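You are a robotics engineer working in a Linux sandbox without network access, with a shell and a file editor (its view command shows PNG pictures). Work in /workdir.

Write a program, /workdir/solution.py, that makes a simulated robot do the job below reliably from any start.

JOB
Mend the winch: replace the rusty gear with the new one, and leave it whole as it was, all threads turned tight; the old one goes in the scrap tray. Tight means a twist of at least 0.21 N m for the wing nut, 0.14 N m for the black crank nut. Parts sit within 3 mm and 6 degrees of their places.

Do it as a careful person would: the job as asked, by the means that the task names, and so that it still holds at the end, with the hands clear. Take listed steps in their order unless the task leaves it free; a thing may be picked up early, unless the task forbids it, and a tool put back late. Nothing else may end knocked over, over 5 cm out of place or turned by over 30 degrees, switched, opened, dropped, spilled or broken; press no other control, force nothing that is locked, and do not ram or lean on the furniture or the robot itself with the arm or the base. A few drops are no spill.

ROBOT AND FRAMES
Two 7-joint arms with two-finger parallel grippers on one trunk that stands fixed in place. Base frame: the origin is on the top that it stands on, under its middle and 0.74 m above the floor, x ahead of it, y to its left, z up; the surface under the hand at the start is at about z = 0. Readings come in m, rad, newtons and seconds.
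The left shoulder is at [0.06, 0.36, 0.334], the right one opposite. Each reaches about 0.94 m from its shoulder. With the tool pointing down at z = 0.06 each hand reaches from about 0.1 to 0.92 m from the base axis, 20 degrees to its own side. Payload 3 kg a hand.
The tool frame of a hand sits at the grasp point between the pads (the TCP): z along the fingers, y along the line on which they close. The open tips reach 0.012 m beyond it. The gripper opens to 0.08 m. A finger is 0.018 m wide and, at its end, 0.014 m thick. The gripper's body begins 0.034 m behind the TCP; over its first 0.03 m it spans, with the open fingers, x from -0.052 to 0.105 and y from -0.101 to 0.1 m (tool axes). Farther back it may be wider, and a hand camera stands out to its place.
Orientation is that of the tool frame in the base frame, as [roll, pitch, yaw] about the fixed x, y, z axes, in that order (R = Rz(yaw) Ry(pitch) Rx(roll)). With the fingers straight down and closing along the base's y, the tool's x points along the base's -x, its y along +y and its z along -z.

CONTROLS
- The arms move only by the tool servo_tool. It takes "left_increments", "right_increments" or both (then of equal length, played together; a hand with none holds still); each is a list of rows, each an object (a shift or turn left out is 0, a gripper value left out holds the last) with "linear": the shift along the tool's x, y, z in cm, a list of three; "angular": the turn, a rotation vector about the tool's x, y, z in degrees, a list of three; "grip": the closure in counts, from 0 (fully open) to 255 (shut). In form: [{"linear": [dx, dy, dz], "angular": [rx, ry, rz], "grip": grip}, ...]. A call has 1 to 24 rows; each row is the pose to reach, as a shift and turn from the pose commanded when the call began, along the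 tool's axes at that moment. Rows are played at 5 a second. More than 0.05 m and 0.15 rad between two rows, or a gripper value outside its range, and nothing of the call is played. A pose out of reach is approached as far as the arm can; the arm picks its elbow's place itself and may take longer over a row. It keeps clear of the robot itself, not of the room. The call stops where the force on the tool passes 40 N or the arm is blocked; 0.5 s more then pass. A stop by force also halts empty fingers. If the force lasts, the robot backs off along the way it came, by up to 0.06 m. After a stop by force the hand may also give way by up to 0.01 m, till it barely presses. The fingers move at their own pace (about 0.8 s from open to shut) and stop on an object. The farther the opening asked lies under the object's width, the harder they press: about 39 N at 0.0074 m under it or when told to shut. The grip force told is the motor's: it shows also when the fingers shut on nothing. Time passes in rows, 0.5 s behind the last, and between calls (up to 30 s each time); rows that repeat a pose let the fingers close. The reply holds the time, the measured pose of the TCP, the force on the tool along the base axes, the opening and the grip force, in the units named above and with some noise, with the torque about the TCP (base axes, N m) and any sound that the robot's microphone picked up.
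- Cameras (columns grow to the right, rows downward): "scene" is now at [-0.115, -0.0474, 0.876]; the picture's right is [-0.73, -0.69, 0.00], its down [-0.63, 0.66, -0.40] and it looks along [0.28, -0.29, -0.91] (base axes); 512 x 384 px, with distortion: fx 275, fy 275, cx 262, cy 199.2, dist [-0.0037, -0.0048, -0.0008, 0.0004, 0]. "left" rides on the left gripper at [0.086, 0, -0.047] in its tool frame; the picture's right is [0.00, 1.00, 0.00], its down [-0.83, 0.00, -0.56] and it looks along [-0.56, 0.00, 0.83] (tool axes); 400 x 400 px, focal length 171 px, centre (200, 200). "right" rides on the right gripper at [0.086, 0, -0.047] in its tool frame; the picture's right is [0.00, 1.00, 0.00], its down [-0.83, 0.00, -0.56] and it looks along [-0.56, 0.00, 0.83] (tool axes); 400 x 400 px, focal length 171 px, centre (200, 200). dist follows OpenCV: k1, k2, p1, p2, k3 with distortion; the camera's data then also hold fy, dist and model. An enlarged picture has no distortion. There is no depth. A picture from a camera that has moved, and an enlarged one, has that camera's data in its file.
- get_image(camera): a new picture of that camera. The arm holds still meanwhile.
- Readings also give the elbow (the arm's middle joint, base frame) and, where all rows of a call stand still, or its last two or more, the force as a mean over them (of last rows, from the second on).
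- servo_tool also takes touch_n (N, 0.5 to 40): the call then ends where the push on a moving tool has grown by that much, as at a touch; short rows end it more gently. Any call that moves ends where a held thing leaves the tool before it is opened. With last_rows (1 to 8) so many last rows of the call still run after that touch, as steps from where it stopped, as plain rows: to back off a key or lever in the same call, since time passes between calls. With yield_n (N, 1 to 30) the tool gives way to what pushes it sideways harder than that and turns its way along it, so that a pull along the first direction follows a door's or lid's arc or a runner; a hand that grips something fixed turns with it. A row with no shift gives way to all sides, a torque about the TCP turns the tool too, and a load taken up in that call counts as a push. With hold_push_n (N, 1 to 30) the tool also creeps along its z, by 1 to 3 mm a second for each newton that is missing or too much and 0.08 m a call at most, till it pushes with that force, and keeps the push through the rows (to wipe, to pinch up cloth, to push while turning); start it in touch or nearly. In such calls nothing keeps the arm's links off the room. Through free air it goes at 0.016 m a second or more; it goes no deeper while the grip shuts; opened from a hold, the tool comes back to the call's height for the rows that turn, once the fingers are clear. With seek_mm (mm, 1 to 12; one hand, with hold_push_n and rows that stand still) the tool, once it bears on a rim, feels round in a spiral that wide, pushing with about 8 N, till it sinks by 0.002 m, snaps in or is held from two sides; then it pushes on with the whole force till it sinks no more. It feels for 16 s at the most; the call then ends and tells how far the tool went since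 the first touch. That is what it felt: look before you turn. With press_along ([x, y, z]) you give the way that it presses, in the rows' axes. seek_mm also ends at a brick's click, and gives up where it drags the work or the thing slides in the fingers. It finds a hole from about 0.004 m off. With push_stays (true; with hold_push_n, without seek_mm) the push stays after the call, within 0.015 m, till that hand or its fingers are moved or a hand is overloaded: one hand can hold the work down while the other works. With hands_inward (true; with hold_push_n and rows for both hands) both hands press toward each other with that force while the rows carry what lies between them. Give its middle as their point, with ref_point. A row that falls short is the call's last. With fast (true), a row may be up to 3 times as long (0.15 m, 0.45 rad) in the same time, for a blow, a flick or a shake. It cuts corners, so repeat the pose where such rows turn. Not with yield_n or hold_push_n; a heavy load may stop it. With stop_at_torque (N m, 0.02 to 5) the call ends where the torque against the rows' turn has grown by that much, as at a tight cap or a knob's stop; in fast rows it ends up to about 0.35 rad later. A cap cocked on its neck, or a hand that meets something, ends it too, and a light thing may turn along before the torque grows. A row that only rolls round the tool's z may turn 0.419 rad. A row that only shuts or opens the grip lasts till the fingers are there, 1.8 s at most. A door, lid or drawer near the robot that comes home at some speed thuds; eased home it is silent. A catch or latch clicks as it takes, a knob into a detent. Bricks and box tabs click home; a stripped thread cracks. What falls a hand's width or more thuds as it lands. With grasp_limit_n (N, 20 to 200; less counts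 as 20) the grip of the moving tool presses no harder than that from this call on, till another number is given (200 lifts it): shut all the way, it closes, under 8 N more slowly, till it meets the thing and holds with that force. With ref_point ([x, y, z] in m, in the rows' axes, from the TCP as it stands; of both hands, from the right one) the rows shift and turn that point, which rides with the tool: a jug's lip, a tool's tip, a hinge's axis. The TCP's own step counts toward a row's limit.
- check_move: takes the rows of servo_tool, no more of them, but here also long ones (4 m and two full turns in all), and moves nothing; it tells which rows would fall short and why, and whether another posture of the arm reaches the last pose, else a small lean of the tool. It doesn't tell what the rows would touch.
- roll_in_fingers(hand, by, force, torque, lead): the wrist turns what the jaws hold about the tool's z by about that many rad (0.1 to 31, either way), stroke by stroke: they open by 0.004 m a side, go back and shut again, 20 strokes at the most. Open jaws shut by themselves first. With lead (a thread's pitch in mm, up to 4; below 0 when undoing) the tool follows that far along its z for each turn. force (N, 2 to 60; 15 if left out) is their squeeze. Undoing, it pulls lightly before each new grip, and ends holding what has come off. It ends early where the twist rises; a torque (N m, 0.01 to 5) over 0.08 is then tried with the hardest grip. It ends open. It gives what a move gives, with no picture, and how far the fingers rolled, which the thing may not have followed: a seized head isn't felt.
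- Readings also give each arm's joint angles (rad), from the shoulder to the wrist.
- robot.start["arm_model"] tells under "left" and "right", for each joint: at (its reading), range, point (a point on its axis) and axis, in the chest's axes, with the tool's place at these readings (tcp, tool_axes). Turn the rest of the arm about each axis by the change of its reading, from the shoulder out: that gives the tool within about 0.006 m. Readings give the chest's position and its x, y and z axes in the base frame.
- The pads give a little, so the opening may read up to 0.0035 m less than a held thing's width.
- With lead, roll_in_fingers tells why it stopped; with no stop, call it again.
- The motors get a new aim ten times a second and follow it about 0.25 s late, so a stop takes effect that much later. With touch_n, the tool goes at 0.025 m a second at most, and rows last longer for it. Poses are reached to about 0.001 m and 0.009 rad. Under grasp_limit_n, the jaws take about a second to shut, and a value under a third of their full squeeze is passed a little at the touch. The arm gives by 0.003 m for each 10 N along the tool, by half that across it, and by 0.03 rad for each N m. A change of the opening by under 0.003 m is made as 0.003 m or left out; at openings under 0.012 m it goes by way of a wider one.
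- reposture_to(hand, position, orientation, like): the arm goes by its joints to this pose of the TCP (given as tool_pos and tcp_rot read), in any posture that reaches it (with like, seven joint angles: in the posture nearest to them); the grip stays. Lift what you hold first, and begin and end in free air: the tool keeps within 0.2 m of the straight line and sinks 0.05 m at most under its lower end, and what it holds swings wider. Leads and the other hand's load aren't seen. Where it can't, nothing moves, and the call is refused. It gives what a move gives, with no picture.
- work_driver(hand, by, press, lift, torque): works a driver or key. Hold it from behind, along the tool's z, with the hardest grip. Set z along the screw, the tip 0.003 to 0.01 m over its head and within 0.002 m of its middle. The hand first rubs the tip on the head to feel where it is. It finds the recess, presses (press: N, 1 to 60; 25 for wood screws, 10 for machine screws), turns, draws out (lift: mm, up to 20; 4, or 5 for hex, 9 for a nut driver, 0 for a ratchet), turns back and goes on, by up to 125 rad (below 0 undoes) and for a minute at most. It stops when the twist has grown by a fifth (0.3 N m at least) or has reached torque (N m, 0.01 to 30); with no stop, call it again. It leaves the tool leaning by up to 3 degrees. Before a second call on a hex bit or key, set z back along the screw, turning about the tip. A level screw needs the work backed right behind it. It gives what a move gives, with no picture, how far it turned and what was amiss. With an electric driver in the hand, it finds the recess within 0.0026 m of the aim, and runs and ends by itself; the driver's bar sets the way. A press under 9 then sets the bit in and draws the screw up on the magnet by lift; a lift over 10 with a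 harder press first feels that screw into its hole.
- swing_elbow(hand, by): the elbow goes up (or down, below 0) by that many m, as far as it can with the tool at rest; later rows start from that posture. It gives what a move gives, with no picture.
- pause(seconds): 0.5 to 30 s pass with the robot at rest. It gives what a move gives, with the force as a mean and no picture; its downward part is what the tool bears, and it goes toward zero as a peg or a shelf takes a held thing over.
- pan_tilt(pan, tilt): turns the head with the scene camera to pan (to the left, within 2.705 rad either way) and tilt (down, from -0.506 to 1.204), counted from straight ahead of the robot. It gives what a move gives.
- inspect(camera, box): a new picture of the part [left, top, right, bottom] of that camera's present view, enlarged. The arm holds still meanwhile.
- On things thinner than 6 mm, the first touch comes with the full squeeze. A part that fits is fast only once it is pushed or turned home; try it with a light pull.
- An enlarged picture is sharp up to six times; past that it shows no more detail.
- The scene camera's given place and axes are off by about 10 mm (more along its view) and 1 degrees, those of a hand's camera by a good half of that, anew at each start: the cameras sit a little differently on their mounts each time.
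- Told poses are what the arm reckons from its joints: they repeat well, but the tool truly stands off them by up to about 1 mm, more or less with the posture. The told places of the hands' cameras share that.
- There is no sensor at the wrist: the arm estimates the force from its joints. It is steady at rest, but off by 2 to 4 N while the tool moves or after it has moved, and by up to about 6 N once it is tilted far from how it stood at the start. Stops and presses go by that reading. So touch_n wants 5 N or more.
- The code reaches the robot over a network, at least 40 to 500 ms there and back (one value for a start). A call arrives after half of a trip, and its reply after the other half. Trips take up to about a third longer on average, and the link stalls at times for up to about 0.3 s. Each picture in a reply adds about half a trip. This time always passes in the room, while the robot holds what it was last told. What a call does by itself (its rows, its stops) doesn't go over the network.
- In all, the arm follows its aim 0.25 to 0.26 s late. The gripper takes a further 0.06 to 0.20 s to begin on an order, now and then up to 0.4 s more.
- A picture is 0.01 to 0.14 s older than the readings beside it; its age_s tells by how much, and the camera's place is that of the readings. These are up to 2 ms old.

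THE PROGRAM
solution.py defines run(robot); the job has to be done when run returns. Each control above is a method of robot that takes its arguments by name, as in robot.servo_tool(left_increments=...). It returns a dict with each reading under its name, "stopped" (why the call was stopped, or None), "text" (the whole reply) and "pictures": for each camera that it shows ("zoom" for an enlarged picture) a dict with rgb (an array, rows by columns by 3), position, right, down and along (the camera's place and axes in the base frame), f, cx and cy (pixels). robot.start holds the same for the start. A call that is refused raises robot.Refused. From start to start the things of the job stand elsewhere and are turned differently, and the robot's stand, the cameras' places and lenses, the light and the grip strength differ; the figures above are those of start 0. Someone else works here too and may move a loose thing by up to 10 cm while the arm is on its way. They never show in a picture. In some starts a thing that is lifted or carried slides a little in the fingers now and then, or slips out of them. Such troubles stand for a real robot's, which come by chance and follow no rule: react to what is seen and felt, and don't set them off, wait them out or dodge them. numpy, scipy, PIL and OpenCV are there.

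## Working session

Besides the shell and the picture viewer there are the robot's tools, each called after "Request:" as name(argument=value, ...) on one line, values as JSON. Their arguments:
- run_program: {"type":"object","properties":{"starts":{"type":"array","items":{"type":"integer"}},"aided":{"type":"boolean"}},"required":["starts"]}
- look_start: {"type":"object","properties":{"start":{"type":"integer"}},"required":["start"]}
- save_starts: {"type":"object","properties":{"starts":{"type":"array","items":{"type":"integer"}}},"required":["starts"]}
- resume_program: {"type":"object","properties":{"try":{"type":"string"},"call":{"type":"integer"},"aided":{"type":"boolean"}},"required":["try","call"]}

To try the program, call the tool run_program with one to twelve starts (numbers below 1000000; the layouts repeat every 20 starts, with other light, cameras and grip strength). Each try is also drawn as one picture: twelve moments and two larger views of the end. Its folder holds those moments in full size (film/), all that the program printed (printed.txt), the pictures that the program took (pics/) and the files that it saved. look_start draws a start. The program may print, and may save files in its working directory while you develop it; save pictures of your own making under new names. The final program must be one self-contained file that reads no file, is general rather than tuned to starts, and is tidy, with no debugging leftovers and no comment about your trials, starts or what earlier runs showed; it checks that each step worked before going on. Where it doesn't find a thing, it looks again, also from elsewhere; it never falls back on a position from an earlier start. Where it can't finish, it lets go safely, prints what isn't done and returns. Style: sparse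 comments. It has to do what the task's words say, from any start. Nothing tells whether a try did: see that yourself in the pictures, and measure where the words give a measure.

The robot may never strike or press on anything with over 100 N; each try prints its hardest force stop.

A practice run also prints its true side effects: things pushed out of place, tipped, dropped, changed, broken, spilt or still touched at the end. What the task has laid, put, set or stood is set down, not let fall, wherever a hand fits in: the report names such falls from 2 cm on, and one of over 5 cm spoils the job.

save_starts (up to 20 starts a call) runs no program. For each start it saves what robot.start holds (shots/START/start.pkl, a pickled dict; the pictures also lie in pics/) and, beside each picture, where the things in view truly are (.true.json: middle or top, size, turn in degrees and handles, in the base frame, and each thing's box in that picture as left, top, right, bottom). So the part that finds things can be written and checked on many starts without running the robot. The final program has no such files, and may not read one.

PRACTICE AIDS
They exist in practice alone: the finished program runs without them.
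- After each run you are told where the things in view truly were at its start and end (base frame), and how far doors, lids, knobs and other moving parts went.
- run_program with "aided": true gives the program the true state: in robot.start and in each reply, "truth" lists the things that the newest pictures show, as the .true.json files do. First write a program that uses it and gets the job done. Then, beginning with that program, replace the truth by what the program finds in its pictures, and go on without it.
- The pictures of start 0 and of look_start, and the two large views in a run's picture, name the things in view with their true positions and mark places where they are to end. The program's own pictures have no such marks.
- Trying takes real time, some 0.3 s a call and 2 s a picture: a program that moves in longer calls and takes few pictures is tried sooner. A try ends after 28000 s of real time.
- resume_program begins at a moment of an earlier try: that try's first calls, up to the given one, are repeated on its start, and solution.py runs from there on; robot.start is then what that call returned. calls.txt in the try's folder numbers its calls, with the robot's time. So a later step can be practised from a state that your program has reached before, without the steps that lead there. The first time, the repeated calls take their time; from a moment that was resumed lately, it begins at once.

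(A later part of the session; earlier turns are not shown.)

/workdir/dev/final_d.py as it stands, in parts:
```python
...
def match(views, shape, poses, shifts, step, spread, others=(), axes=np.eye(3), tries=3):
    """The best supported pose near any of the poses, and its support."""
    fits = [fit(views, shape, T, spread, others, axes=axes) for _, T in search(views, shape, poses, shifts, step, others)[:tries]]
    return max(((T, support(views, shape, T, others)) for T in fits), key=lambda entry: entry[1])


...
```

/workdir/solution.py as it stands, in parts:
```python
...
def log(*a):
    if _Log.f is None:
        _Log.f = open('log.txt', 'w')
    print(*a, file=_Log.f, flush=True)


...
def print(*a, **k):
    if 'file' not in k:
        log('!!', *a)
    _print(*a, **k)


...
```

Request:
run_program(starts=[520,521,522,523,524,526,527,528,529,532,533,537], aided=true)

```text
start 520: the program ran to its end; ended at 1544 s after 942 calls; force stops 1, the hardest at 40 N; side effects: none; picture: runs/113_start520/film.png
truly, at the start (base frame, m): winch frame middle [0.201, -0.168, 0.055], turned -136.0 degrees; new gear middle [0.354, -0.372, 0.044], turned -142.0 degrees; winch cover plate middle [0.201, -0.168, 0.06], turned -136.0 degrees; winch crank middle [0.204, -0.214, 0.106], turned -136.0 degrees; wing nut middle [0.146, -0.221, 0.067], turned -136.0 degrees; black crank nut middle [0.18, -0.188, 0.108], turned -136.0 degrees; rusty gear middle [0.18, -0.188, 0.056], turned -136.0 degrees; winch scrap top [0.384, -0.506, 0.004], turned -118.0 degrees; scrap tray middle [0.384, -0.506, 0.018], turned -118.0 degrees; leaflet middle [0.597, -0.23, 0.133], turned -87.0 degrees; oil can middle [0.63, 0.18, 0.093], turned -75.0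 degrees
truly, at the end (base frame, m): winch frame middle [0.203, -0.165, 0.055], turned -136.0 degrees; new gear middle [0.182, -0.185, 0.056], turned -135.0 degrees; winch cover plate middle [0.203, -0.165, 0.06], turned -136.0 degrees; winch crank middle [0.207, -0.209, 0.106], turned -135.0 degrees; wing nut middle [0.258, -0.112, 0.067], turned -86.0 degrees; black crank nut middle [0.182, -0.185, 0.108], turned 39.0 degrees; rusty gear middle [0.384, -0.505, 0.048], turned -177.0 degrees; winch scrap top [0.384, -0.506, 0.004], turned -118.0 degrees; scrap tray middle [0.384, -0.506, 0.018], turned -118.0 degrees; oil can middle [0.63, 0.18, 0.093], turned -75.0 degrees
The wing nut is tight: 0.98 N m.
The wing nut is tight: 0.98 N m.
The black nut is tight: 0.63 N m.
The winch is mended.
steps 17

start 521: the program ran to its end; ended at 1560 s after 895 calls; force stops 0; side effects: none; picture: runs/113_start521/film.png
truly, at the start (base frame, m): winch frame middle [0.261, -0.226, 0.055], turned -57.0 degrees; new gear middle [0.308, -0.413, 0.044], turned 23.0 degrees; winch cover plate middle [0.261, -0.226, 0.06], turned -57.0 degrees; winch crank middle [0.307, -0.23, 0.106], turned -57.0 degrees; wing nut middle [0.303, -0.289, 0.067], turned -57.0 degrees; black crank nut middle [0.277, -0.25, 0.108], turned -57.0 degrees; rusty gear middle [0.277, -0.25, 0.056], turned -57.0 degrees; winch scrap top [0.237, -0.622, 0.004], turned -93.0 degrees; oil can middle [0.58, 0.13, 0.093], turned -75.0 degrees; leaflet middle [0.491, -0.352, 0.133], turned -85.0 degrees; scrap tray middle [0.237, -0.622, 0.018], turned -93.0 degrees
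truly, at the end (base frame, m): winch frame middle [0.259, -0.22, 0.055], turned -57.0 degrees; new gear middle [0.275, -0.244, 0.056], turned 3.0 degrees; winch cover plate middle [0.26, -0.221, 0.06], turned -57.0 degrees; winch crank middle [0.305, -0.225, 0.106], turned -58.0 degrees; wing nut middle [0.218, -0.156, 0.067], turned -80.0 degrees; wing nut middle [0.301, -0.284, 0.067], turned -78.0 degrees; black crank nut middle [0.275, -0.244, 0.108], turned -53.0 degrees; rusty gear middle [0.237, -0.623, 0.048], turned 147.0 degrees; winch scrap top [0.237, -0.622, 0.004], turned -93.0 degrees; scrap tray middle [0.237, -0.622, 0.018], turned -93.0 degrees; leaflet middle [0.491, -0.352, 0.133], turned -85.0 degrees; wire brush middle [0.57, -0.77, 0.02], turned -98.0 degrees
The wing nut is tight: 0.77 N m.
The wing nut is tight: 0.55 N m.
The black nut is tight: 0.56 N m.
The winch is mended.
steps 17

start 522: the program ran to its end; ended at 1664 s after 925 calls; force stops 0; side effects: none; picture: runs/113_start522/film.png
truly, at the start (base frame, m): winch frame middle [0.313, -0.315, 0.055], turned -79.0 degrees; new gear middle [0.402, -0.164, 0.044], turned 113.0 degrees; winch cover plate middle [0.313, -0.315, 0.06], turned -79.0 degrees; winch crank middle [0.353, -0.337, 0.106], turned -79.0 degrees; wing nut middle [0.298, -0.24, 0.067], turned -79.0 degrees; wing nut middle [0.327, -0.39, 0.067], turned -79.0 degrees; black crank nut middle [0.318, -0.344, 0.108], turned -79.0 degrees; rusty gear middle [0.318, -0.343, 0.056], turned -79.0 degrees; winch scrap top [0.232, -0.55, 0.004], turned -71.0 degrees; leaflet middle [0.594, -0.271, 0.133], turned -92.0 degrees; scrap tray middle [0.232, -0.55, 0.018], turned -71.0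 degrees; oil can middle [0.63, 0.18, 0.093], turned -75.0 degrees
truly, at the end (base frame, m): winch frame middle [0.321, -0.31, 0.055], turned -81.0 degrees; new gear middle [0.326, -0.338, 0.056], turned 102.0 degrees; winch cover plate middle [0.321, -0.31, 0.06], turned -81.0 degrees; winch crank middle [0.36, -0.331, 0.106], turned -79.0 degrees; wing nut middle [0.309, -0.235, 0.067], turned -77.0 degrees; wing nut middle [0.334, -0.385, 0.067], turned -94.0 degrees; black crank nut middle [0.326, -0.338, 0.108], turned -66.0 degrees; rusty gear middle [0.255, -0.566, 0.048], turned -161.0 degrees; winch scrap top [0.232, -0.55, 0.004], turned -71.0 degrees; scrap tray middle [0.232, -0.55, 0.018], turned -71.0 degrees; oil can middle [0.63, 0.18, 0.093], turned -75.0 degrees
Trying again: the cover plate is stuck
Trying again: the cover plate is stuck
The wing nut is tight: 0.76 N m.
The wing nut is tight: 0.69 N m.
The black nut is tight: 0.65 N m.
The winch is mended.
steps 17

start 523: the program ran to its end; ended at 1623 s after 853 calls; force stops 0; side effects: none; picture: runs/113_start523/film.png
truly, at the start (base frame, m): winch frame middle [0.294, 0.166, 0.055], turned -24.0 degrees; new gear middle [0.313, 0.014, 0.044], turned 132.0 degrees; winch cover plate middle [0.294, 0.166, 0.06], turned -24.0 degrees; winch crank middle [0.335, 0.187, 0.106], turned -24.0 degrees; wing nut middle [0.224, 0.196, 0.067], turned -24.0 degrees; wing nut middle [0.364, 0.136, 0.067], turned -24.0 degrees; black crank nut middle [0.321, 0.154, 0.108], turned -24.0 degrees; winch scrap top [0.23, -0.154, 0.004], turned -162.0 degrees; leaflet middle [0.599, 0.17, 0.133], turned -84.0 degrees; oil can middle [0.63, 0.58, 0.093], turned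 -75.0 degrees; wire brush middle [0.62, -0.32, 0.02], turned -98.0 degrees
truly, at the end (base frame, m): winch frame middle [0.297, 0.165, 0.055], turned -27.0 degrees; new gear middle [0.322, 0.151, 0.056], turned 155.0 degrees; winch cover plate middle [0.297, 0.164, 0.06], turned -27.0 degrees; winch crank middle [0.337, 0.183, 0.106], turned -26.0 degrees; wing nut middle [0.229, 0.2, 0.067], turned -41.0 degrees; wing nut middle [0.364, 0.13, 0.067], turned -52.0 degrees; black crank nut middle [0.323, 0.151, 0.108], turned 140.0 degrees; rusty gear middle [0.245, -0.133, 0.048], turned -42.0 degrees; winch scrap top [0.23, -0.154, 0.004], turned -162.0 degrees; wire brush middle [0.62, -0.32, 0.02], turned -98.0 degrees; oil can middle [0.63, 0.58, 0.093], turned -75.0 degrees; scrap tray middle [0.23, -0.154, 0.018], turned -162.0 degrees
The wing nut is tight: 0.91 N m.
The wing nut is tight: 0.98 N m.
The black nut is tight: 0.57 N m.
The winch is mended.
steps 17

start 524: the program ran to its end; ended at 1831 s after 919 calls; force stops 0; side effects: none; picture: runs/113_start524/film.png
truly, at the start (base frame, m): winch frame middle [0.263, 0.213, 0.055], turned -107.0 degrees; new gear middle [0.321, 0.057, 0.044], turned 31.0 degrees; winch cover plate middle [0.263, 0.213, 0.06], turned -107.0 degrees; winch crank middle [0.288, 0.175, 0.106], turned -107.0 degrees; wing nut middle [0.286, 0.286, 0.067], turned -107.0 degrees; black crank nut middle [0.254, 0.185, 0.108], turned -107.0 degrees; winch scrap top [0.263, -0.165, 0.004], turned -174.0 degrees; leaflet middle [0.473, 0.249, 0.133], turned -94.0 degrees; oil can middle [0.63, 0.58, 0.093], turned -75.0 degrees
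truly, at the end (base frame, m): winch frame middle [0.252, 0.214, 0.055], turned -102.0 degrees; new gear middle [0.246, 0.186, 0.056], turned 77.0 degrees; winch cover plate middle [0.252, 0.215, 0.06], turned -102.0 degrees; winch crank middle [0.28, 0.178, 0.106], turned -104.0 degrees; wing nut middle [0.268, 0.288, 0.067], turned -53.0 degrees; wing nut middle [0.236, 0.14, 0.067], turned -45.0 degrees; black crank nut middle [0.246, 0.186, 0.108], turned -99.0 degrees; rusty gear middle [0.284, -0.147, 0.048], turned -114.0 degrees; winch scrap top [0.263, -0.165, 0.004], turned -174.0 degrees; wire brush middle [0.62, -0.32, 0.02], turned -98.0 degrees; scrap tray middle [0.263, -0.165, 0.018], turned -174.0 degrees; oil can middle [0.63, 0.58, 0.093], turned -75.0 degrees
The wing nut is tight: 0.73 N m.
The wing nut is tight: 0.91 N m.
The black nut is tight: 0.65 N m.
The winch is mended.
steps 17

start 526: the program ran to its end; ended at 1630 s after 900 calls; force stops 0; side effects: none; picture: runs/113_start526/film.png
truly, at the start (base frame, m): winch frame middle [0.212, -0.198, 0.055], turned -115.0 degrees; new gear middle [0.437, -0.259, 0.044], turned -150.0 degrees; winch cover plate middle [0.212, -0.198, 0.06], turned -115.0 degrees; winch crank middle [0.232, -0.239, 0.106], turned -115.0 degrees; wing nut middle [0.244, -0.128, 0.067], turned -115.0 degrees; wing nut middle [0.18, -0.267, 0.067], turned -115.0 degrees; black crank nut middle [0.2, -0.224, 0.108], turned -115.0 degrees; rusty gear middle [0.2, -0.224, 0.056], turned -115.0 degrees; winch scrap top [0.329, -0.464, 0.004], turned -132.0 degrees; leaflet middle [0.617, -0.241, 0.133], turned -89.0 degrees; oil can middle [0.63, 0.18, 0.093], turned -75.0 degrees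; scrap tray middle [0.329, -0.464, 0.018], turned -132.0 degrees
truly, at the end (base frame, m): winch frame middle [0.217, -0.196, 0.055], turned -116.0 degrees; new gear middle [0.205, -0.222, 0.056], turned -115.0 degrees; winch cover plate middle [0.218, -0.197, 0.06], turned -116.0 degrees; winch crank middle [0.236, -0.237, 0.106], turned -115.0 degrees; wing nut middle [0.251, -0.128, 0.067], turned -70.0 degrees; black crank nut middle [0.205, -0.222, 0.108], turned -107.0 degrees; rusty gear middle [0.353, -0.456, 0.048], turned 168.0 degrees; winch scrap top [0.329, -0.464, 0.004], turned -132.0 degrees; scrap tray middle [0.329, -0.464, 0.018], turned -132.0 degrees; oil can middle [0.63, 0.18, 0.093], turned -75.0 degrees
The wing nut is tight: 0.66 N m.
The wing nut is tight: 0.61 N m.
The black nut is tight: 0.58 N m.
The winch is mended.
steps 17

start 527: the program ran to its end; ended at 1567 s after 952 calls; force stops 0; side effects: none; picture: runs/113_start527/film.png
truly, at the start (base frame, m): winch frame middle [0.324, 0.105, 0.055], turned -76.0 degrees; new gear middle [0.181, -0.246, 0.044], turned -129.0 degrees; winch cover plate middle [0.324, 0.105, 0.06], turned -76.0 degrees; winch crank middle [0.365, 0.085, 0.106], turned -76.0 degrees; wing nut middle [0.306, 0.179, 0.067], turned -76.0 degrees; wing nut middle [0.342, 0.031, 0.067], turned -76.0 degrees; black crank nut middle [0.331, 0.077, 0.108], turned -76.0 degrees; winch scrap top [0.317, -0.123, 0.004], turned 164.0 degrees; leaflet middle [0.556, -0.039, 0.133], turned -83.0 degrees; oil can middle [0.63, 0.38, 0.093], turned -75.0 degrees; scrap tray middle [0.317, -0.123, 0.018], turned 164.0 degrees
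truly, at the end (base frame, m): winch frame middle [0.324, 0.105, 0.055], turned -77.0 degrees; new gear middle [0.331, 0.077, 0.056], turned -76.0 degrees; winch cover plate middle [0.324, 0.105, 0.06], turned -77.0 degrees; winch crank middle [0.365, 0.084, 0.106], turned -77.0 degrees; wing nut middle [0.307, 0.179, 0.067], turned -82.0 degrees; wing nut middle [0.342, 0.031, 0.067], turned -55.0 degrees; black crank nut middle [0.331, 0.077, 0.108], turned -74.0 degrees; rusty gear middle [0.317, -0.122, 0.048], turned -77.0 degrees; winch scrap top [0.317, -0.123, 0.004], turned 164.0 degrees; oil can middle [0.63, 0.38, 0.093], turned -75.0 degrees; wire brush middle [0.62, -0.52, 0.02], turned -98.0 degrees
Trying again: the fingers missed the cover plate
Trying again: the cover plate is not where it was
The wing nut is tight: 0.82 N m.
The wing nut is tight: 0.81 N m.
The black nut is tight: 0.58 N m.
The winch is mended.
steps 17

start 528: the program ran to its end; ended at 1502 s after 888 calls; force stops 0; side effects: none; picture: runs/113_start528/film.png
truly, at the start (base frame, m): winch frame middle [0.316, -0.208, 0.055], turned -95.0 degrees; new gear middle [0.185, -0.333, 0.044], turned 71.0 degrees; winch cover plate middle [0.316, -0.207, 0.06], turned -95.0 degrees; winch crank middle [0.349, -0.239, 0.106], turned -95.0 degrees; wing nut middle [0.322, -0.132, 0.067], turned -95.0 degrees; wing nut middle [0.309, -0.283, 0.067], turned -95.0 degrees; black crank nut middle [0.313, -0.236, 0.108], turned -95.0 degrees; rusty gear middle [0.314, -0.236, 0.056], turned -95.0 degrees; winch scrap top [0.367, -0.605, 0.004], turned -118.0 degrees; leaflet middle [0.528, -0.206, 0.133], turned -90.0 degrees; oil can middle [0.58,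 0.18, 0.093], turned -75.0 degrees; scrap tray middle [0.367, -0.605, 0.018], turned -118.0 degrees
truly, at the end (base frame, m): winch frame middle [0.314, -0.207, 0.055], turned -96.0 degrees; new gear middle [0.31, -0.236, 0.056], turned 27.0 degrees; winch cover plate middle [0.313, -0.208, 0.06], turned -96.0 degrees; winch crank middle [0.345, -0.238, 0.106], turned -94.0 degrees; wing nut middle [0.306, -0.283, 0.067], turned -87.0 degrees; black crank nut middle [0.311, -0.236, 0.108], turned -84.0 degrees; rusty gear middle [0.365, -0.605, 0.048], turned -149.0 degrees; winch scrap top [0.367, -0.605, 0.004], turned -118.0 degrees; scrap tray middle [0.367, -0.605, 0.018], turned -118.0 degrees; oil can middle [0.58, 0.18, 0.093], turned -75.0 degrees; wire brush middle [0.57, -0.72, 0.02], turned -98.0 degrees
The wing nut is tight: 0.59 N m.
The wing nut is tight: 0.74 N m.
The black nut is tight: 0.53 N m.
The winch is mended.
steps 17

start 529: the program ran to its end; ended at 1518 s after 909 calls; force stops 0; side effects: none; picture: runs/113_start529/film.png
truly, at the start (base frame, m): winch frame middle [0.29, 0.096, 0.055], turned -83.0 degrees; new gear middle [0.148, 0.059, 0.044], turned -73.0 degrees; winch cover plate middle [0.29, 0.096, 0.06], turned -83.0 degrees; winch crank middle [0.329, 0.072, 0.106], turned -83.0 degrees; black crank nut middle [0.294, 0.067, 0.108], turned -83.0 degrees; rusty gear middle [0.294, 0.068, 0.056], turned -83.0 degrees; winch scrap top [0.182, -0.165, 0.004], turned -3.0 degrees; leaflet middle [0.52, -0.038, 0.133], turned -86.0 degrees; oil can middle [0.58, 0.43, 0.093], turned -75.0 degrees
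truly, at the end (base frame, m): winch frame middle [0.29, 0.096, 0.055], turned -83.0 degrees; new gear middle [0.293, 0.067, 0.056], turned -85.0 degrees; winch cover plate middle [0.291, 0.096, 0.06], turned -83.0 degrees; winch crank middle [0.328, 0.07, 0.106], turned -86.0 degrees; wing nut middle [0.281, 0.171, 0.067], turned -45.0 degrees; wing nut middle [0.299, 0.02, 0.067], turned -59.0 degrees; black crank nut middle [0.294, 0.067, 0.108], turned -69.0 degrees; rusty gear middle [0.205, -0.151, 0.048], turned -123.0 degrees; winch scrap top [0.182, -0.165, 0.004], turned -3.0 degrees; wire brush middle [0.57, -0.47, 0.02], turned -98.0 degrees
Trying again: the cover plate slipped out of the fingers
The wing nut is tight: 0.73 N m.
The wing nut is tight: 0.92 N m.
The black nut is tight: 0.93 N m.
The winch is mended.
steps 17

start 532: the program ran to its end; ended at 1571 s after 863 calls; force stops 0; side effects: none; picture: runs/113_start532/film.png
truly, at the start (base frame, m): winch frame middle [0.239, 0.015, 0.055], turned -75.0 degrees; new gear middle [0.397, -0.225, 0.044], turned 94.0 degrees; winch cover plate middle [0.239, 0.015, 0.06], turned -75.0 degrees; winch crank middle [0.281, -0.004, 0.106], turned -75.0 degrees; wing nut middle [0.22, 0.088, 0.067], turned -75.0 degrees; wing nut middle [0.259, -0.059, 0.067], turned -75.0 degrees; black crank nut middle [0.247, -0.013, 0.108], turned -75.0 degrees; winch scrap top [0.342, -0.468, 0.004], turned -58.0 degrees; oil can middle [0.63, 0.28, 0.093], turned -75.0 degrees; leaflet middle [0.59, -0.086, 0.133], turned -98.0 degrees; scrap tray middle [0.342, -0.468, 0.018], turned -58.0 degrees
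truly, at the end (base frame, m): winch frame middle [0.238, 0.013, 0.055], turned -76.0 degrees; new gear middle [0.244, -0.015, 0.056], turned 165.0 degrees; winch cover plate middle [0.238, 0.013, 0.06], turned -76.0 degrees; winch crank middle [0.279, -0.007, 0.106], turned -77.0 degrees; wing nut middle [0.22, 0.087, 0.067], turned -45.0 degrees; wing nut middle [0.256, -0.061, 0.067], turned -54.0 degrees; black crank nut middle [0.245, -0.015, 0.108], turned -73.0 degrees; rusty gear middle [0.354, -0.46, 0.048], turned -177.0 degrees; winch scrap top [0.342, -0.468, 0.004], turned -58.0 degrees; scrap tray middle [0.342, -0.468, 0.018], turned -58.0 degrees; oil can middle [0.63, 0.28, 0.093], turned -75.0 degrees; wire brush middle [0.62, -0.62, 0.02], turned -98.0 degrees
The wing nut is tight: 0.61 N m.
The wing nut is tight: 0.88 N m.
The black nut is tight: 0.66 N m.
The winch is mended.
steps 17

start 533: the program ran to its end; ended at 1691 s after 918 calls; force stops 0; side effects: none; picture: runs/113_start533/film.png
truly, at the start (base frame, m): winch frame middle [0.213, 0.085, 0.055], turned -80.0 degrees; new gear middle [0.339, 0.052, 0.044], turned -90.0 degrees; winch cover plate middle [0.213, 0.085, 0.06], turned -80.0 degrees; winch crank middle [0.253, 0.062, 0.106], turned -80.0 degrees; wing nut middle [0.201, 0.16, 0.067], turned -80.0 degrees; wing nut middle [0.226, 0.01, 0.067], turned -80.0 degrees; black crank nut middle [0.218, 0.056, 0.108], turned -80.0 degrees; winch scrap top [0.262, -0.136, 0.004], turned 72.0 degrees; oil can middle [0.63, 0.58, 0.093], turned -75.0 degrees; wire brush middle [0.62, -0.32, 0.02], turned -98.0 degrees; leaflet middle [0.501, 0.188, 0.133], turned -89.0 degrees
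truly, at the end (base frame, m): winch frame middle [0.21, 0.071, 0.055], turned -80.0 degrees; new gear middle [0.214, 0.043, 0.056], turned -18.0 degrees; winch cover plate middle [0.21, 0.071, 0.06], turned -80.0 degrees; winch crank middle [0.249, 0.049, 0.106], turned -79.0 degrees; wing nut middle [0.197, 0.146, 0.067], turned -39.0 degrees; wing nut middle [0.223, -0.004, 0.067], turned -44.0 degrees; black crank nut middle [0.215, 0.042, 0.108], turned -64.0 degrees; rusty gear middle [0.269, -0.115, 0.048], turned -107.0 degrees; winch scrap top [0.262, -0.136, 0.004], turned 72.0 degrees; wire brush middle [0.62, -0.32, 0.02], turned -98.0 degrees; oil can middle [0.63, 0.58, 0.093], turned -75.0 degrees; scrap tray middle [0.262, -0.136, 0.018], turned 72.0 degrees
Trying again: the wing nut is not where it was
The wing nut is tight: 0.95 N m.
The wing nut is tight: 0.87 N m.
The black nut is tight: 0.75 N m.
The winch is mended.
steps 17

start 537: the program ran to its end; ended at 1609 s after 911 calls; force stops 0; side effects: none; picture: runs/113_start537/film.png
truly, at the start (base frame, m): winch frame middle [0.297, 0.178, 0.055], turned -73.0 degrees; new gear middle [0.429, -0.031, 0.044], turned 134.0 degrees; winch cover plate middle [0.297, 0.178, 0.06], turned -73.0 degrees; winch crank middle [0.339, 0.161, 0.106], turned -73.0 degrees; wing nut middle [0.274, 0.251, 0.067], turned -73.0 degrees; wing nut middle [0.319, 0.106, 0.067], turned -73.0 degrees; black crank nut middle [0.305, 0.151, 0.108], turned -73.0 degrees; rusty gear middle [0.305, 0.151, 0.056], turned -73.0 degrees; winch scrap top [0.194, -0.086, 0.004], turned -137.0 degrees; leaflet middle [0.585, 0.08, 0.133], turned -86.0 degrees; oil can middle [0.63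, 0.48, 0.093], turned -75.0 degrees
truly, at the end (base frame, m): winch frame middle [0.298, 0.176, 0.055], turned -73.0 degrees; new gear middle [0.306, 0.148, 0.056], turned 168.0 degrees; winch cover plate middle [0.298, 0.176, 0.06], turned -73.0 degrees; winch crank middle [0.34, 0.158, 0.106], turned -73.0 degrees; wing nut middle [0.276, 0.248, 0.067], turned -48.0 degrees; wing nut middle [0.321, 0.103, 0.067], turned -56.0 degrees; black crank nut middle [0.307, 0.148, 0.108], turned -68.0 degrees; rusty gear middle [0.194, -0.086, 0.048], turned -47.0 degrees; winch scrap top [0.194, -0.086, 0.004], turned -137.0 degrees; wire brush middle [0.62, -0.42, 0.02], turned -98.0 degrees
Trying again: the rusty gear is stuck
The wing nut is tight: 0.77 N m.
The wing nut is tight: 0.97 N m.
The black nut is tight: 0.72 N m.
The winch is mended.
steps 17
```

```bash
cd /workdir && cp dev/final_d.py solution.py; cat > /tmp/tw.py <<'EOF'
import glob,re,sys
def seqs(pat):
    for f in sorted(glob.glob(pat)):
        cur=None;out=[]
        for l in open(f):
            if l.startswith('== step'):
                cur=[] if 'screw_on' in l else None
                if cur is not None: out.append(cur)
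            m=re.match(r'\s+TW (\S+) +at (\S+) tw (\S+) \((\S+) (\S+)\) g (\S+) w (\S+) dyaw (\S+) dp (\S+) (.*)',l)
            if m and cur is not None:
                d=dict(zip('name at tw a b g w dyaw dp'.split(),[m[1]]+[float(x) for x in m.groups()[1:9]])); d.update(eval(m[10])); cur.append(d)
        for c in out:
            if c: yield f[5:17],c
if __name__=='__main__':
    for r,c in seqs('/workdir/runs/%s*/log.txt'%sys.argv[1]):
        if c[0]['name']!=sys.argv[2]: continue
        print(r)
        c=c[-22:]
        print('  tw ',' '.join('%3d'%round(d['tw']*100) for d in c))
        if sys.argv[2]=='wing': print('  g  ',' '.join('%3d'%d['g'] for d in c))
        else: print('  dyw',' '.join('%3d'%d['dyaw'] for d in c))
        print('  nut',' '.join('%3d'%((d['nut']-d['frame']+60)%180-60) if 'nut' in d else '  ?' for d in c))
        if sys.argv[2]=='black': print('  crk',' '.join('%3d'%((d['crank']-d['frame']+90)%180-90) if 'crank' in d else '  ?' for d in c), '| frame',c[0]['frame'],c[-1]['frame'])
EOF
python3 /tmp/tw.py 113 black; python3 /tmp/tw.py 113 wing
```

```text
dir/runs/113
  tw   26  19  24  25  22  33  38  32  39  45  63  50  49  45  41  43  33  25  11  28
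  dyw   1  -2   9   0  -2   9  -1  17  -2  18  17  17  23  17  18  18  17   9   8   8
  nut   2  -1  -3  -5  -5  -5  -5  -5  -5  -5  -5  -5  -5  -5  -5  -5  -5  -5  -5  -5
  crk   1   1   1   1   1   1   1   1   1   0   1   0   1   1   1   1   1   1   1   1 | frame -137.0 -137.0
dir/runs/113
  tw   29  11  15  16  24  23  52  17  37  56  50  49  35  35  43  -9  17
  dyw   0   0   0   9   9   9   8   9  19  17  18   9  18   9   9   8   9
  nut  13  11   9   7   5   5   5   5   5   5   5   5   5   5   5   5   5
  crk   0   0   0   0   0   0   0  -1  -1  -1  -1  -1  -1  -1  -1  -1  -1 | frame -58.0 -58.0
dir/runs/113
  tw   19  18  19  22  20  48  35  38  35  57  65  56  50  42  38  36
  dyw   0   9  11   3  11  12   8  14  14  18  19  17  17  12  18   9
  nut  24  21  19  17  14  14  14  14  14  14  14  14  14  14  14  14
  crk   3   2   2   2   2   2   2   2   2   2   2   2   2   2   2   2 | frame -82.0 -82.0
dir/runs/113
  tw  -20   9  22  54  50  51  27  39  42  25  21  39  57  45
  dyw  -3   9  18  17  17  18  18  20   9   9   9   9  13  19
  nut  -4 -10 -13 -13 -13 -13 -13 -13 -13 -13 -13 -13 -13 -13
  crk   2   2   2   2   2   2   2   2   2   2   2   2   2   2 | frame -34.0 -34.0
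dir/runs/113
  tw   19  14  33  13  27  35  25  53  52  65  44  53  57  14  40  22  13   9
  dyw   0   9   0   8   6  17  13   8  19  17  19  13   8  11   9   9   9   4
  nut  14  11   9   6   4   3   3   3   3   3   3   3   3   3   3   3   3   3
  crk   1   1   1   0   0   0   0   0   0   0  -1  -1  -1  -1  -1  -1  -1  -1 | frame -96.0 -96.0
dir/runs/113
  tw   23  25  21  20  27  17   7  21  25  38  58  57  38  36  30  38  39  34  34  23  27
  dyw   9   0   0   9   8   9   0   0   0  -2  -4  -1  -2  17  11  14  17  11  -2   9  10
  nut  16  14  12  10  10  10  10   9   9   9  10  10  10  10   9   9   9   9   9   9   9
  crk   2   1   1   1   1   1   1   0   0   0   1   1   1   1   0   0   0   0   0   0   0 | frame -117.0 -116.0
dir/runs/113
  tw   15  27  22  23  24  12  19  26  39  39  58  47  45  32  41  44  37  54  42  21  28
  dyw   0   9  -2   9  10   0   0   9  -2  17  18  -2   9  10  -2  17   9   9   9  10   2
  nut  11   5   3   3   3   3   3   3   3   3   3   3   3   3   3   3   3   3   3   3   3
  crk   1   1   1   1   1   0   0   0   0   0   0   0   0   0   0   0   0   0   0   0   0 | frame -77.0 -77.0
dir/runs/113
  tw   19  23  17  34  53  46  46  31  47  35  37  36  30  34  26
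  dyw  -2  -2   0  -2  -1  -2  -2  -2  -1  -1  -1   0   0  -2  -1
  nut  20  17  15  12  12  12  12  12  12  12  12  12  12  12  12
  crk   3   2   2   2   2   2   2   2   2   2   2   2   2   2   2 | frame -96.0 -96.0
dir/runs/113
  tw   18  21  24  21  27  29  21  31  41  55  93  89  68  54  55  64  61  51  52  47
  dyw   0  -2  10   9   9   9   9  11  11  -1  26   0  -3  -2  18  -4  17  -4  17  20
  nut  23  21  19  16  14  14  14  14  14  14  14  14  14  14  14  14  14  14  14  14
  crk  -2  -2  -2  -2  -2  -2  -2  -2  -2  -3  -2  -2  -2  -3  -3  -3  -3  -3  -3  -3 | frame -83.0 -83.0
dir/runs/113
  tw   11  20   8  17  31  28  22  17  33  35  62  66  52  50  38  46  52  42  41  40  41
  dyw   9   9   8   9   9  15   9   8  10  11  17  -3  18  11  17  19  20  19   8  11   9
  nut  14   8   5   3   3   3   3   3   3   3   3   3   3   3   3   3   3   3   3   3   3
  crk   0   0   0   0   0   0   0   0   0   0   0   0   0   0   0  -1  -1  -1  -1  -1  -1 | frame -76.0 -76.0
dir/runs/113
  tw   12  18  23  14  30  11  20  30  50  75  68  55  55  42  50  46  28  45  43
  dyw   2  -1   9   9   9   2   8   8   8  27  18  18  17  19  17  17   8   9  14
  nut  28  22  19  17  16  16  16  16  16  16  16  16  16  16  16  16  16  16  16
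  crk   1   1   1   1   1   1   1   1   1   1   1   1   1   1   1   1   1   1   1 | frame -80.0 -80.0
dir/runs/113
  tw    9  19  21  20  26  15  21  36  59  72  67  48  46  48  51  50  47  46  39
  dyw   9  10  11   8   9   9  10  10  20  26  15  17  10  19  19  20  17   9  18
  nut  17  11   8   6   4   4   4   4   4   4   4   4   4   4   4   4   4   4   4
  crk   0   0   0   0   0   0   0   0   0   0   0   0   0   0  -1  -1  -1  -1  -1 | frame -74.0 -74.0
dir/runs/113
  tw    8  16  24  -1   0   0  23   0  -1   0   0  90  37  84  37  74  98  76  81  81  71  78
  g     5   8  10   0   0   0  13   0   0   0   0  42  17  42  17  35  42  36  38  38  39  38
  nut 119 114 112  98  98  98  98  84  84  84  79  76  75  68  68  64  63  59  57  54  51  49
dir/runs/113
  tw   -2  13  26  26   0   5  -2   1  41   1   1  80   5  80  80  88  -1  98  85  81  89  85
  g     0   7  12  12   0   0   0   0  19   0   1  42   1  42  42  42   1  42  42  42  42  42
  nut 103  98  94  91  73  73  73  73  72  64  64  61  61  58  56  54  54  53  44  43  42  40
dir/runs/113
  tw    2   3   0   3  29  -1   1  -1  62  29  72  42  62  65  52  46  77  38  40
  g     2   6   0   0  13   0   0   0  32  14  31  25  31  28  31  31  31  25  17
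  nut  41  30  23  18  14   1   1   1  -4  -4  -6 -11 -12 -15 -16 -21 -23 -24 -24
dir/runs/113
  tw   10  14  14   0   1  -1   0  44  40  46  37  49  51  41  49  37  55  47
  g     2   5   9   0   0   0   0  16  19  19  19  19  18  20  20  19  19  20
  nut  45  35  27  16  16   3   3   2  -1  -4  -5  -7  -9 -11 -13 -15 -18 -20
dir/runs/113
  tw    7  14   0   6  27   1  -1  -1  67   4  60  67  60  63  67  65  68  66  76
  g     2   4   0   1  12   0   0   0  32   1  31  31  31  27  26  28  29  28  31
  nut  74  64  54  54  47  33  33  33  28  28  25  23  21  18  15  12  10   9   3
dir/runs/113
  tw    5   8   0  17  -2   1   1  -1  58   2  65  69  65  40  56  44  58  61  60
  g     1   4   0   7   0   0   0   0  31   2  31  30  31  17  20  20  19  21  21
  nut  46  35  28  23  23   7   7   7   1   1  -1  -2  -4  -5  -7  -8 -10 -12 -14
dir/runs/113
  tw    1   1  18   6  28   3   1  -1   0  -1  -1  47  54  44  56  60  60  59  59  59  63  91
  g     0   0   8   2  11   0   0   0   0   0   0  20  22  21  23  23  23  23  24  27  26  27
  nut  56  50  45  45  41  21  21  21  21  12  12  11   9   7   5   2   0  -3  -6  -8 -11 -14
dir/runs/113
  tw    2   0  16   0   9   5  24  -1  -3   1  -1  85   1  98   2  74  71  43  87  21  96  87
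  g     1   0   4   0   8   3  11   0   0   0   0  34   0  43   1  43  43  17  43  17  43  44
  nut  52  40  39  34  30  30  23   5   5   5   5  -4  -4  -8  -8 -11 -13 -14 -16 -16 -23 -25
dir/runs/113
  tw    2   1   0  -1   0  15   0   1   1   0  47  41  65  42  66  56  42  55  39  66  73
  g     1   1   0   0   0   8   0   0   0   0  21  20  20  21  21  21  21  22  21  21  22
  nut -45 -51 115 109 103  97  84  84  73  73  72  69  67  65  63  60  58  56  54  52  49
dir/runs/113
  tw    3  11  -1  -1  18  40   1   0 -17  57  91 -11  88  82  55  70  73  57  65  76
  g     2   6   0   0  13  15   0   0   0  27  36   0  35  35  28  35  35  30  30  32
  nut -50 -60 111 105 101 100  85  85  85  83  79  79  76  75  70  69  66  63  60  57
dir/runs/113
  tw    4  -1  -1   0  26  38  -4   0   1  57  64  63  55  61  55  64  66  58  66  64
  g     2   0   0   0  12  15   0   0   0  32  32  32  27  32  28  32  32  28  32  32
  nut 115 104  95  91  86  85  77  77  71  68  66  65  60  59  55  54  52  51  49  45
dir/runs/113
  tw    4   0   0   0  -1   0   3  44  42  44  43  52  56  54  55  61  60  56
  g     2   0   0   0   0   0   0  19  18  19  20  20  19  19  21  20  21  21
  nut 103  71  71  71  71  61  61  60  56  54  52  50  48  46  43  41  39  37
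dir/runs/113
  tw    0   0   9   0   0   0  -1   3   0   0  38  62  58  67  82  52  76  62  65  64  66  78
  g     0   0   1   0   0   0   0   0   0   0  18  36  36  36  36  29  36  31  36  32  36  36
  nut  79  79  73  39  39  39  39  39  23  23  23  17  16  14  13  10   8   5   3   1  -4  -5
dir/runs/113
  tw   10   0  15   0   4  36  29  31   0   0   2  81  45  68  49  75  71  79  67  81  74  76
  g     4   1   8   0   1  13  15  17   0   0   1  36  16  36  17  36  36  36  36  36  36  36
  nut  88  79  76  71  71  69  66  64  51  51  51  45  45  43  42  35  34  32  26  25  23  21
dir/runs/113
  tw    6   4   9  -1  28  34  -4   3  -1  45  44  44  51  45  50  53  52  55  59  58
  g     2   3   6   0  14  15   0   0   0  21  19  20  19  20  20  20  20  20  20  19
  nut  89  79  72  65  61  59  49  49  49  48  45  42  40  38  36  34  32  30  28  26
dir/runs/113
  tw    5   5   2   0   1   0   0  -1  41  51  51  52  53  62  52  59  60  60  73  74
  g     1   3   0   0   0   0   0   0  17  20  20  20  21  20  20  19  21  20  24  23
  nut  82  72  64  43  43  43  34  34  33  31  29  27  25  23  21  20  17  15  12   9
dir/runs/113
  tw    0   7  17   7  26   1  -1   0  -1   0   2  47  57  62  60  67  61  71  71  67  73  71
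  g     0   4   7   3  10   0   0   0   0   0   1  21  22  22  22  21  22  23  24  24  24  25
  nut 105 104  95  95  90  70  70  70  70  61  61  60  58  56  55  53  51  48  46  43  40  38
dir/runs/113
  tw    3   1  11  14   0   1   1   1   1  51  76  87  71  87  90  89  87  46  92  39
  g     2   0   5   8   0   0   0   0   0  20  37  44  35  44  44  44  44  18  44  18
  nut 108  95  90  84  69  69  55  55  49  47  43  41  36  35  34  28  27  26  24  24
dir/runs/113
  tw    3   3   1   1   1  -1   1   0   2  38  44  50  49  53  43  51  54  50  58  59  61
  g     0   1   0   1   0   0   0   0   1  17  17  18  19  20  19  20  20  20  21  21  22
  nut 113 107  93  93  82  75  70  58  58  57  54  51  48  46  44  42  41  39  36  34  31
dir/runs/113
  tw   10   1   5   4  22   7   1   0   1   2  63  88  81  65  84  75  88  40  51  50  51
  g     2   0   1   0  12   1   0   0   0   0  38  38  38  30  38  34  38  19  20  20  19
  nut  99  86  86  76  69  69  53  53  53  48  44  42  40  34  33  29  27  26  25  24  22
dir/runs/113
  tw    4   0  -1   0   0   1   9   1  77  82  70  82  64  95  40  89  84  69  80
  g     1   0   0   0   0   0   2   0  39  39  39  39  32  39  17  39  39  36  35
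  nut -58  88  88  88  88  81  81  70  66  63  62  60  55  53  52  47  45  43  40
dir/runs/113
  tw    7  -1   8   0  23   1  -1   2  -3   0  79  87  73  69  78  80  36  48  50  55  59
  g     1   2   6   0  12   0   0   0   0   0  39  39  39  32  39  39  20  20  20  20  25
  nut 111 106  94  89  82  82  66  66  66  59  55  53  51  47  45  42  41  40  39  38  36
dir/runs/113
  tw    0   1  14  26   1   0  -1   0   1   1  38  52  55  57  61  61  73  65  72  76  77  71
  g     0   0   8  13   0   0   0   0   0   0  17  22  23  21  23  24  26  26  26  26  29  28
  nut  98  92  86  82  70  70  70  55  55  50  49  48  46  45  43  41  38  35  32  30  27  24
dir/runs/113
  tw    4   1   8  15  23   1   0   0   0  -2   7  43  10  96  86  97  97  76  95  40  93  44
  g     1   0   4   7  12   0   0   0   0   0   1  17   6  44  44  44  44  34  44  18  44  19
  nut  99  87  86  77  71  52  52  52  52  41  41  41  35  32  30  28  26  22  20  20  18  17
```

```bash
cd /workdir && cat src/20_shapes.py | sed -n 1,84p; sed -n '/^def grid/,$p' src/30_vision.py; ls runs/108_start505/pics | head -60 | tr '\n' ' '; ls shots/5 shots/5/pics; cat /tmp/ed.py
```

```text
# The winch's axes: x from the drum to the spindle, y toward the crank's handle, z up.
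STUD, SPINDLE, DRUM, PIN_TOP = 0.076, 0.029, -0.025, 0.109
UPRIGHT = pose(R=np.array([X, Z, -Y]).T)
SIDEWAYS = pose(R=np.array([Y, Z, X]).T)


def hexagon(flat):
    return circle(6)[:, :2] * flat / math.cos(PI / 6)


def frame_shape():
    s = Shape(0.003).box(-0.0952, 0.0952, -0.0501, 0.0501, 0.0068, 0.0092).rounded()
    s.box(-0.094, 0.094, -0.049, 0.049, 0, 0.007, '')
    s.spacing = 0.002
    for x in (-STUD, STUD):
        s.cylinder(x, 0, 0.007, 0.009, 0.054, 'top sides').cylinder(x, 0, 0.0029, 0.054, 0.066, 'sides')
    s.cylinder(DRUM, 0, 0.041, 0.012, 0.024, '').cylinder(DRUM, 0, 0.034, 0.024, 0.0521, 'top')
    s.cylinder(SPINDLE, 0, 0.009, 0.009, 0.012, 'top').cylinder(SPINDLE, 0, 0.0044, 0.012, 0.1, 'sides')
    return s.cylinder(SPINDLE, 0, 0.004, 0.1, 0.109, 'sides')


def plate_shape():
    s = Shape().box(-0.092, 0.092, -0.023, 0.023, 0, 0.004)
    s.box(-0.0498, 0.0498, 0.0234, 0.0258, 0, 0.0116).box(-0.0498, 0.0498, -0.0258, -0.0234, 0, 0.0116)
    for x, radius in ((-STUD, 0.0033), (STUD, 0.0033), (DRUM, 0.0049), (SPINDLE, 0.0117)):
        s.ring(x, 0, radius, 0.004).ring(x, 0, radius, 0, -Z)
    return s


def gear_shape():
    s = Shape(0.0015).cylinder(0, 0, 0.0135, 0, 0.012, '').cylinder(0, 0, 0.011, 0.012, 0.0715)
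    s.prism(hexagon(0.0085), 0.0715, 0.087, 'top sides')
    return s.ring(0, 0, 0.005, 0.087).ring(0, 0, 0.005, 0, -Z)


def knob_shape():
    s = Shape(0.0015, 0.0005).cylinder(0, 0, 0.0148, 0, 0.0148, 'foot sides')
    return s.ring(0, 0, 0.0133, 0.016).ring(0, 0, 0.004, 0, -Z)


def handle_shape():
    return Shape(0.0015).cylinder(0, 0.075, 0.0102, 0.01, 0.046, 'sides')


def crank_shape():
    s = Shape(0.0015).box(-0.0089, 0.0089, 0.012, 0.085, 0.0003, 0.004, 'top foot').rounded()
    return s.cylinder(0, 0, 0.0155, 0, 0.016).outline(hexagon(0.0087), 0.016).outline(hexagon(0.0087), 0, -Z)


def wing_shape():
    s = Shape(0.001).cylinder(0, 0, 0.0075, 0, 0.01).ring(0, 0, 0.0033, 0.01).ring(0, 0, 0.0033, 0, -Z)
    profile = np.array([[7.5, 3.3], [16, 9.3], [16.5, 17], [14.8, 18.7], [10.3, 18.8], [6.2, 10]]) / 1000
    blade = Shape(0.001).prism(profile, -0.0016, 0.0016, 'top foot')
    return s.add(blade, UPRIGHT).add(blade, level(0 * Z, PI) @ UPRIGHT)


def tray_shape():
    arcs = circle(12)[:, :2]
    outer, inner = (np.sign(arcs) * [0.0635, 0.0482] + radius * arcs for radius in (0.0119, 0.0099))
    s = Shape(0.004, 0.001).prism(outer, 0.003, 0.0345, 'top foot').rounded().outline(inner, 0.0345)
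    s.solids.clear()
    for x, y in ((-0.075, -0.06), (0.073, 0.058)):
        s.box(x, x + 0.002, -0.054, 0.054, 0, 0.0345, '').box(-0.069, 0.069, y, y + 0.002, 0, 0.0345, '')
    return s.prism(outer, 0, 0.004, '')


def finger_shape(width):
    """The clear edges of both fingers in the tool's axes; lengths in mm from the pad's face."""
    lines = (((9, 1, 10.1), (9, 13, 10.1)), ((9, 9.5, -4), (9, 9.5, 9)), ((9, 14.35, -4), (9, 14.35, 9)),
             ((-9, 1, -4.75), (-9, 7, -4.75)), ((-9, 0.25, -4.5), (-9, 0.25, 1)), ((-8, 8, -5.5), (8, 8, -5.5)),
             ((9, 15.9, -5.5), (9, 23.6, -17.5)), ((-9, 8, -5.5), (-9, 15.7, -17.5)))
    blocks = (((0.3, -4.7), (14.3, -4.7), (14.3, 10), (0.3, 10)),
              ((20, -34), (26.5, -34), (26.5, -22), (15.8, -5.5), (8.1, -5.5)))
    s = Shape(0.001)
    for side in (-1, 1):
        for ends in lines:
            a, b = (np.array(ends) / 1000 + width / 2 * Y - 0.0008 * Z) * [1, side, 1]
            s.line(a, b, X, X)
        for corners in blocks:
            corners = (np.array(corners) / 1000 + [width / 2, -0.0005]) * [side, 1]
            s.add(Shape().prism(corners[::side], -0.009, 0.009, ''), SIDEWAYS)
    return s.box(-0.052, 0.052, -0.1, 0.1, -0.036, -0.034, '')
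def grid(span, step, axes=(X, Y)):
    ticks = np.arange(-round(span / step), round(span / step) + 1) * step
    return np.stack(np.meshgrid(*[ticks] * len(axes)), -1).reshape(-1, len(axes)) @ np.array(axes)


def search(views, shape, poses, shifts, step, others=()):
    """Each pose at its best shift, as (score, pose), the best first."""
    ranked = []
    for T in poses:
        total, count = np.zeros(len(shifts)), 1e-9
        for view in views:
            points, _, normals = view.visible(shape, T, others)
            if len(points) < 10:
                continue
            few = np.linspace(0, len(points) - 1, min(len(points), 200)).astype(int)
            bins = np.round(np.arctan2(normals[few, 1], normals[few, 0]) * 8 / PI).astype(int) % 8
            back = inverse(view.camera())
            c = (apply(back @ T, points[few]) + (shifts @ back[:3, :3].T)[:, None]).astype(np.float32)
            u, v = ((view.f * c[..., k] / c[..., 2] + view.centre[k]).clip(0, view.size[k] - 1).astype(int) for k in (0, 1))
            total += view.ridges(0.7 * step * view.scale(T[:3, 3]))[bins, v, u].sum(1)
            count += len(few)
        best = total.argmax()
        ranked.append((total[best] / count, moved(T, shifts[best])))
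    return sorted(ranked, key=lambda entry: -entry[0])


def edge_rows(view, shape, T, reach, others):
    """Pixel misfits of the edges, their weights, and their slopes by the pose and by the mount."""
    points, uv, normals = view.visible(shape, T, others)
    if not len(points):
        return np.zeros(0), np.zeros(0), np.zeros((0, 6)), np.zeros((0, 6))
    slack = max(1.0, view.scale(T[:3, 3]) * shape.roughness)
    offset, contrast = view.edges(uv, normals, reach * slack)
    camera, arms = view.camera(), points @ T[:3, :3].T
    c = apply(inverse(camera), arms + T[:3, 3])
    pull = view.f / c[:, 2:] * np.c_[normals, -(normals * c[:, :2]).sum(1) / c[:, 2]] / slack
    outer = pull @ camera[:3, :3].T
    trust = ((contrast - 0.03) / 0.1).clip(0, 1)
    return offset / slack, trust, np.c_[outer, np.cross(arms, outer)], -np.c_[pull, np.cross(c, pull)]


def support(views, shape, T, others=()):
    """The share of the shape's edges that the pictures show in place, each direction counting alike."""
    rows = [edge_rows(view, shape, T, 1.5, others) for view in views]
    miss, trust, slopes, _ = (np.concatenate(column) for column in zip(*rows))
    ways = unit(slopes[:, :2])
    weights = 1 / (((ways @ ways.T) ** 8).sum(1) + 10)
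    return weights @ (trust * np.exp(-(miss / 1.2) ** 2)) / max(weights.sum(), 1.5)


def fit(views, shape, T, spread, others=(), prior=None, axes=np.eye(3), mount=None, reaches=(5, 3, 2, 1.5, 1.5)):
    """Refines a pose on the edges; spread is its play about prior (shifts and turns along axes).
    With mount, that is corrected too, with the fingers as a second witness."""
    prior = T if prior is None else prior
    frame = np.kron(np.eye(2), axes)
    stiffness = np.zeros((12, 12))
    stiffness[:6, :6] = frame @ np.diag(np.array(spread, float) ** -2) @ frame.T
    stiffness[6:, 6:] = np.diag(np.repeat([0.01, 0.015], 3) ** -2 if mount else np.full(6, 1e18))
    for reach in reaches:
        rows = [edge_rows(view, shape, T, reach, others) for view in views] if shape else []
        for view in views if mount else ():
            miss, trust, by_pose, by_mount = edge_rows(view, view.fingers, view.tool, reach, ())
            rows.append((miss, trust, 0 * by_pose, by_mount))
        miss, trust, by_pose, by_mount = (np.concatenate(column) for column in zip(*rows))
        slopes = np.c_[by_pose, by_mount]
        if not mount:
            trust = trust / math.sqrt(1 + trust.sum() / 4)  # neighbouring edges err alike
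        off = np.r_[T[:3, 3] - prior[:3, 3], turn_vector(T[:3, :3] @ prior[:3, :3].T), mount.error if mount else np.zeros(6)]
        step = np.zeros(12)
        for _ in range(6):
            weighted = slopes.T * (trust / (1 + ((miss - slopes @ step) / (0.35 * reach)) ** 2) ** 2 / 2)
            step = np.linalg.solve(weighted @ slopes + stiffness, weighted @ miss - stiffness @ off)
        T = pose(T[:3, 3] + step[:3], turn(step[3:6]) @ T[:3, :3])
        if mount:
            mount.error = mount.error + step[6:]
    return T


def turned(T, angles, axis=Z):
    return [pose(T[:3, 3], turn(a * axis) @ T[:3, :3]) for a in angles]


def match(views, shape, poses, shifts, step, spread, others=(), axes=np.eye(3), tries=3):
    """The best supported pose near any of the poses, and its support."""
    fits = [fit(views, shape, T, spread, others, axes=axes) for _, T in search(views, shape, poses, shifts, step, others)[:tries]]
    return max(((T, support(views, shape, T, others)) for T in fits), key=lambda entry: entry[1])


def sight_fingers(views):
    """Corrects a mount by the fingers alone, starting from the picture that shows them best."""
    mount, found = views[0].mount, []
    for view in views:
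        mount.error = np.zeros(6)
        axes = view.camera()[:3, :3]
        for span, step in ((0.009, 0.0015), (0.002, 0.0005)):
            shifts = grid(span, step, axes.T * [[1.5], [1.5], [3]])
            T = search([view], view.fingers, [view.tool], shifts, 1.5 * step)[0][1]
            mount.error[:3] -= axes.T @ (T[:3, 3] - view.tool[:3, 3])
        fit([view], None, np.eye(4), np.ones(6), mount=mount)
        found.append((sum(support([each], each.fingers, each.tool) for each in views), mount.error))
    mount.error = max(found, key=lambda entry: entry[0])[1]
    fit(views, None, np.eye(4), np.ones(6), mount=mount, reaches=(2, 1.5))


def reconcile(views, shape, poses):
    """Corrects a mount until its pictures agree on one pose, given the pose that each shows."""
    mount, corners, T = views[0].mount, shape.corners()[::12], poses[0]
    tips = [apply(view.tool, fingertips(0.04)) for view in views]

    def pixels(poses):
        return np.concatenate([np.r_[view.project(apply(T, corners)), view.project(p) / 2]
                               for view, T, p in zip(views, poses, tips)])

    def misfit(x):
        mount.error = x[:6]
        return (pixels([T @ pose(x[6:9], turn(x[9:]))] * len(views)) - seen).ravel()

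    seen = pixels(poses)
    x = least_squares(misfit, np.r_[mount.error, np.zeros(6)], x_scale=1e-3).x
    mount.error = x[:6]
    return fit(views, shape, T @ pose(x[6:9], turn(x[9:])), np.full(6, 0.01), mount=mount, reaches=(3, 2, 1.5, 1.5))
000_left.json 000_left.png 000_right.json 000_right.png 000_scene.json 000_scene.png 005_right.json 005_right.png 012_right.json 012_right.png 017_right.json 017_right.png 023_left.json 023_left.png 030_left.json 030_left.png 041_left.json 041_left.png 050_zoom.json 050_zoom.png 055_zoom.json 055_zoom.png 060_zoom.json 060_zoom.png 065_zoom.json 065_zoom.png 114_zoom.json 114_zoom.png 121_zoom.json 121_zoom.png 125_zoom.json 125_zoom.png 136_zoom.json 136_zoom.png 139_zoom.json 139_zoom.png 141_zoom.json 141_zoom.png 143_zoom.json 143_zoom.png 146_zoom.json 146_zoom.png 148_zoom.json 148_zoom.png 151_zoom.json 151_zoom.png 153_zoom.json 153_zoom.png 156_zoom.json 156_zoom.png 159_zoom.json 159_zoom.png 162_zoom.json 162_zoom.png 164_zoom.json 164_zoom.png 166_zoom.json 166_zoom.png 168_zoom.json 168_zoom.png shots/5:
pics
start.pkl

shots/5/pics:
000_left.json
000_left.png
000_left.true.json
000_right.json
000_right.png
000_right.true.json
000_scene.json
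000_scene.png
000_scene.true.json
def sub(p, old, new, count=1):
    s=open(p).read()
    assert s.count(old)>=1, (p, old)
    open(p,'w').write(s.replace(old,new,count))
def between(p, a, b, new):
    s=open(p).read(); i=s.index(a); j=s.index(b,i)
    open(p,'w').write(s[:i]+new+s[j:])
```

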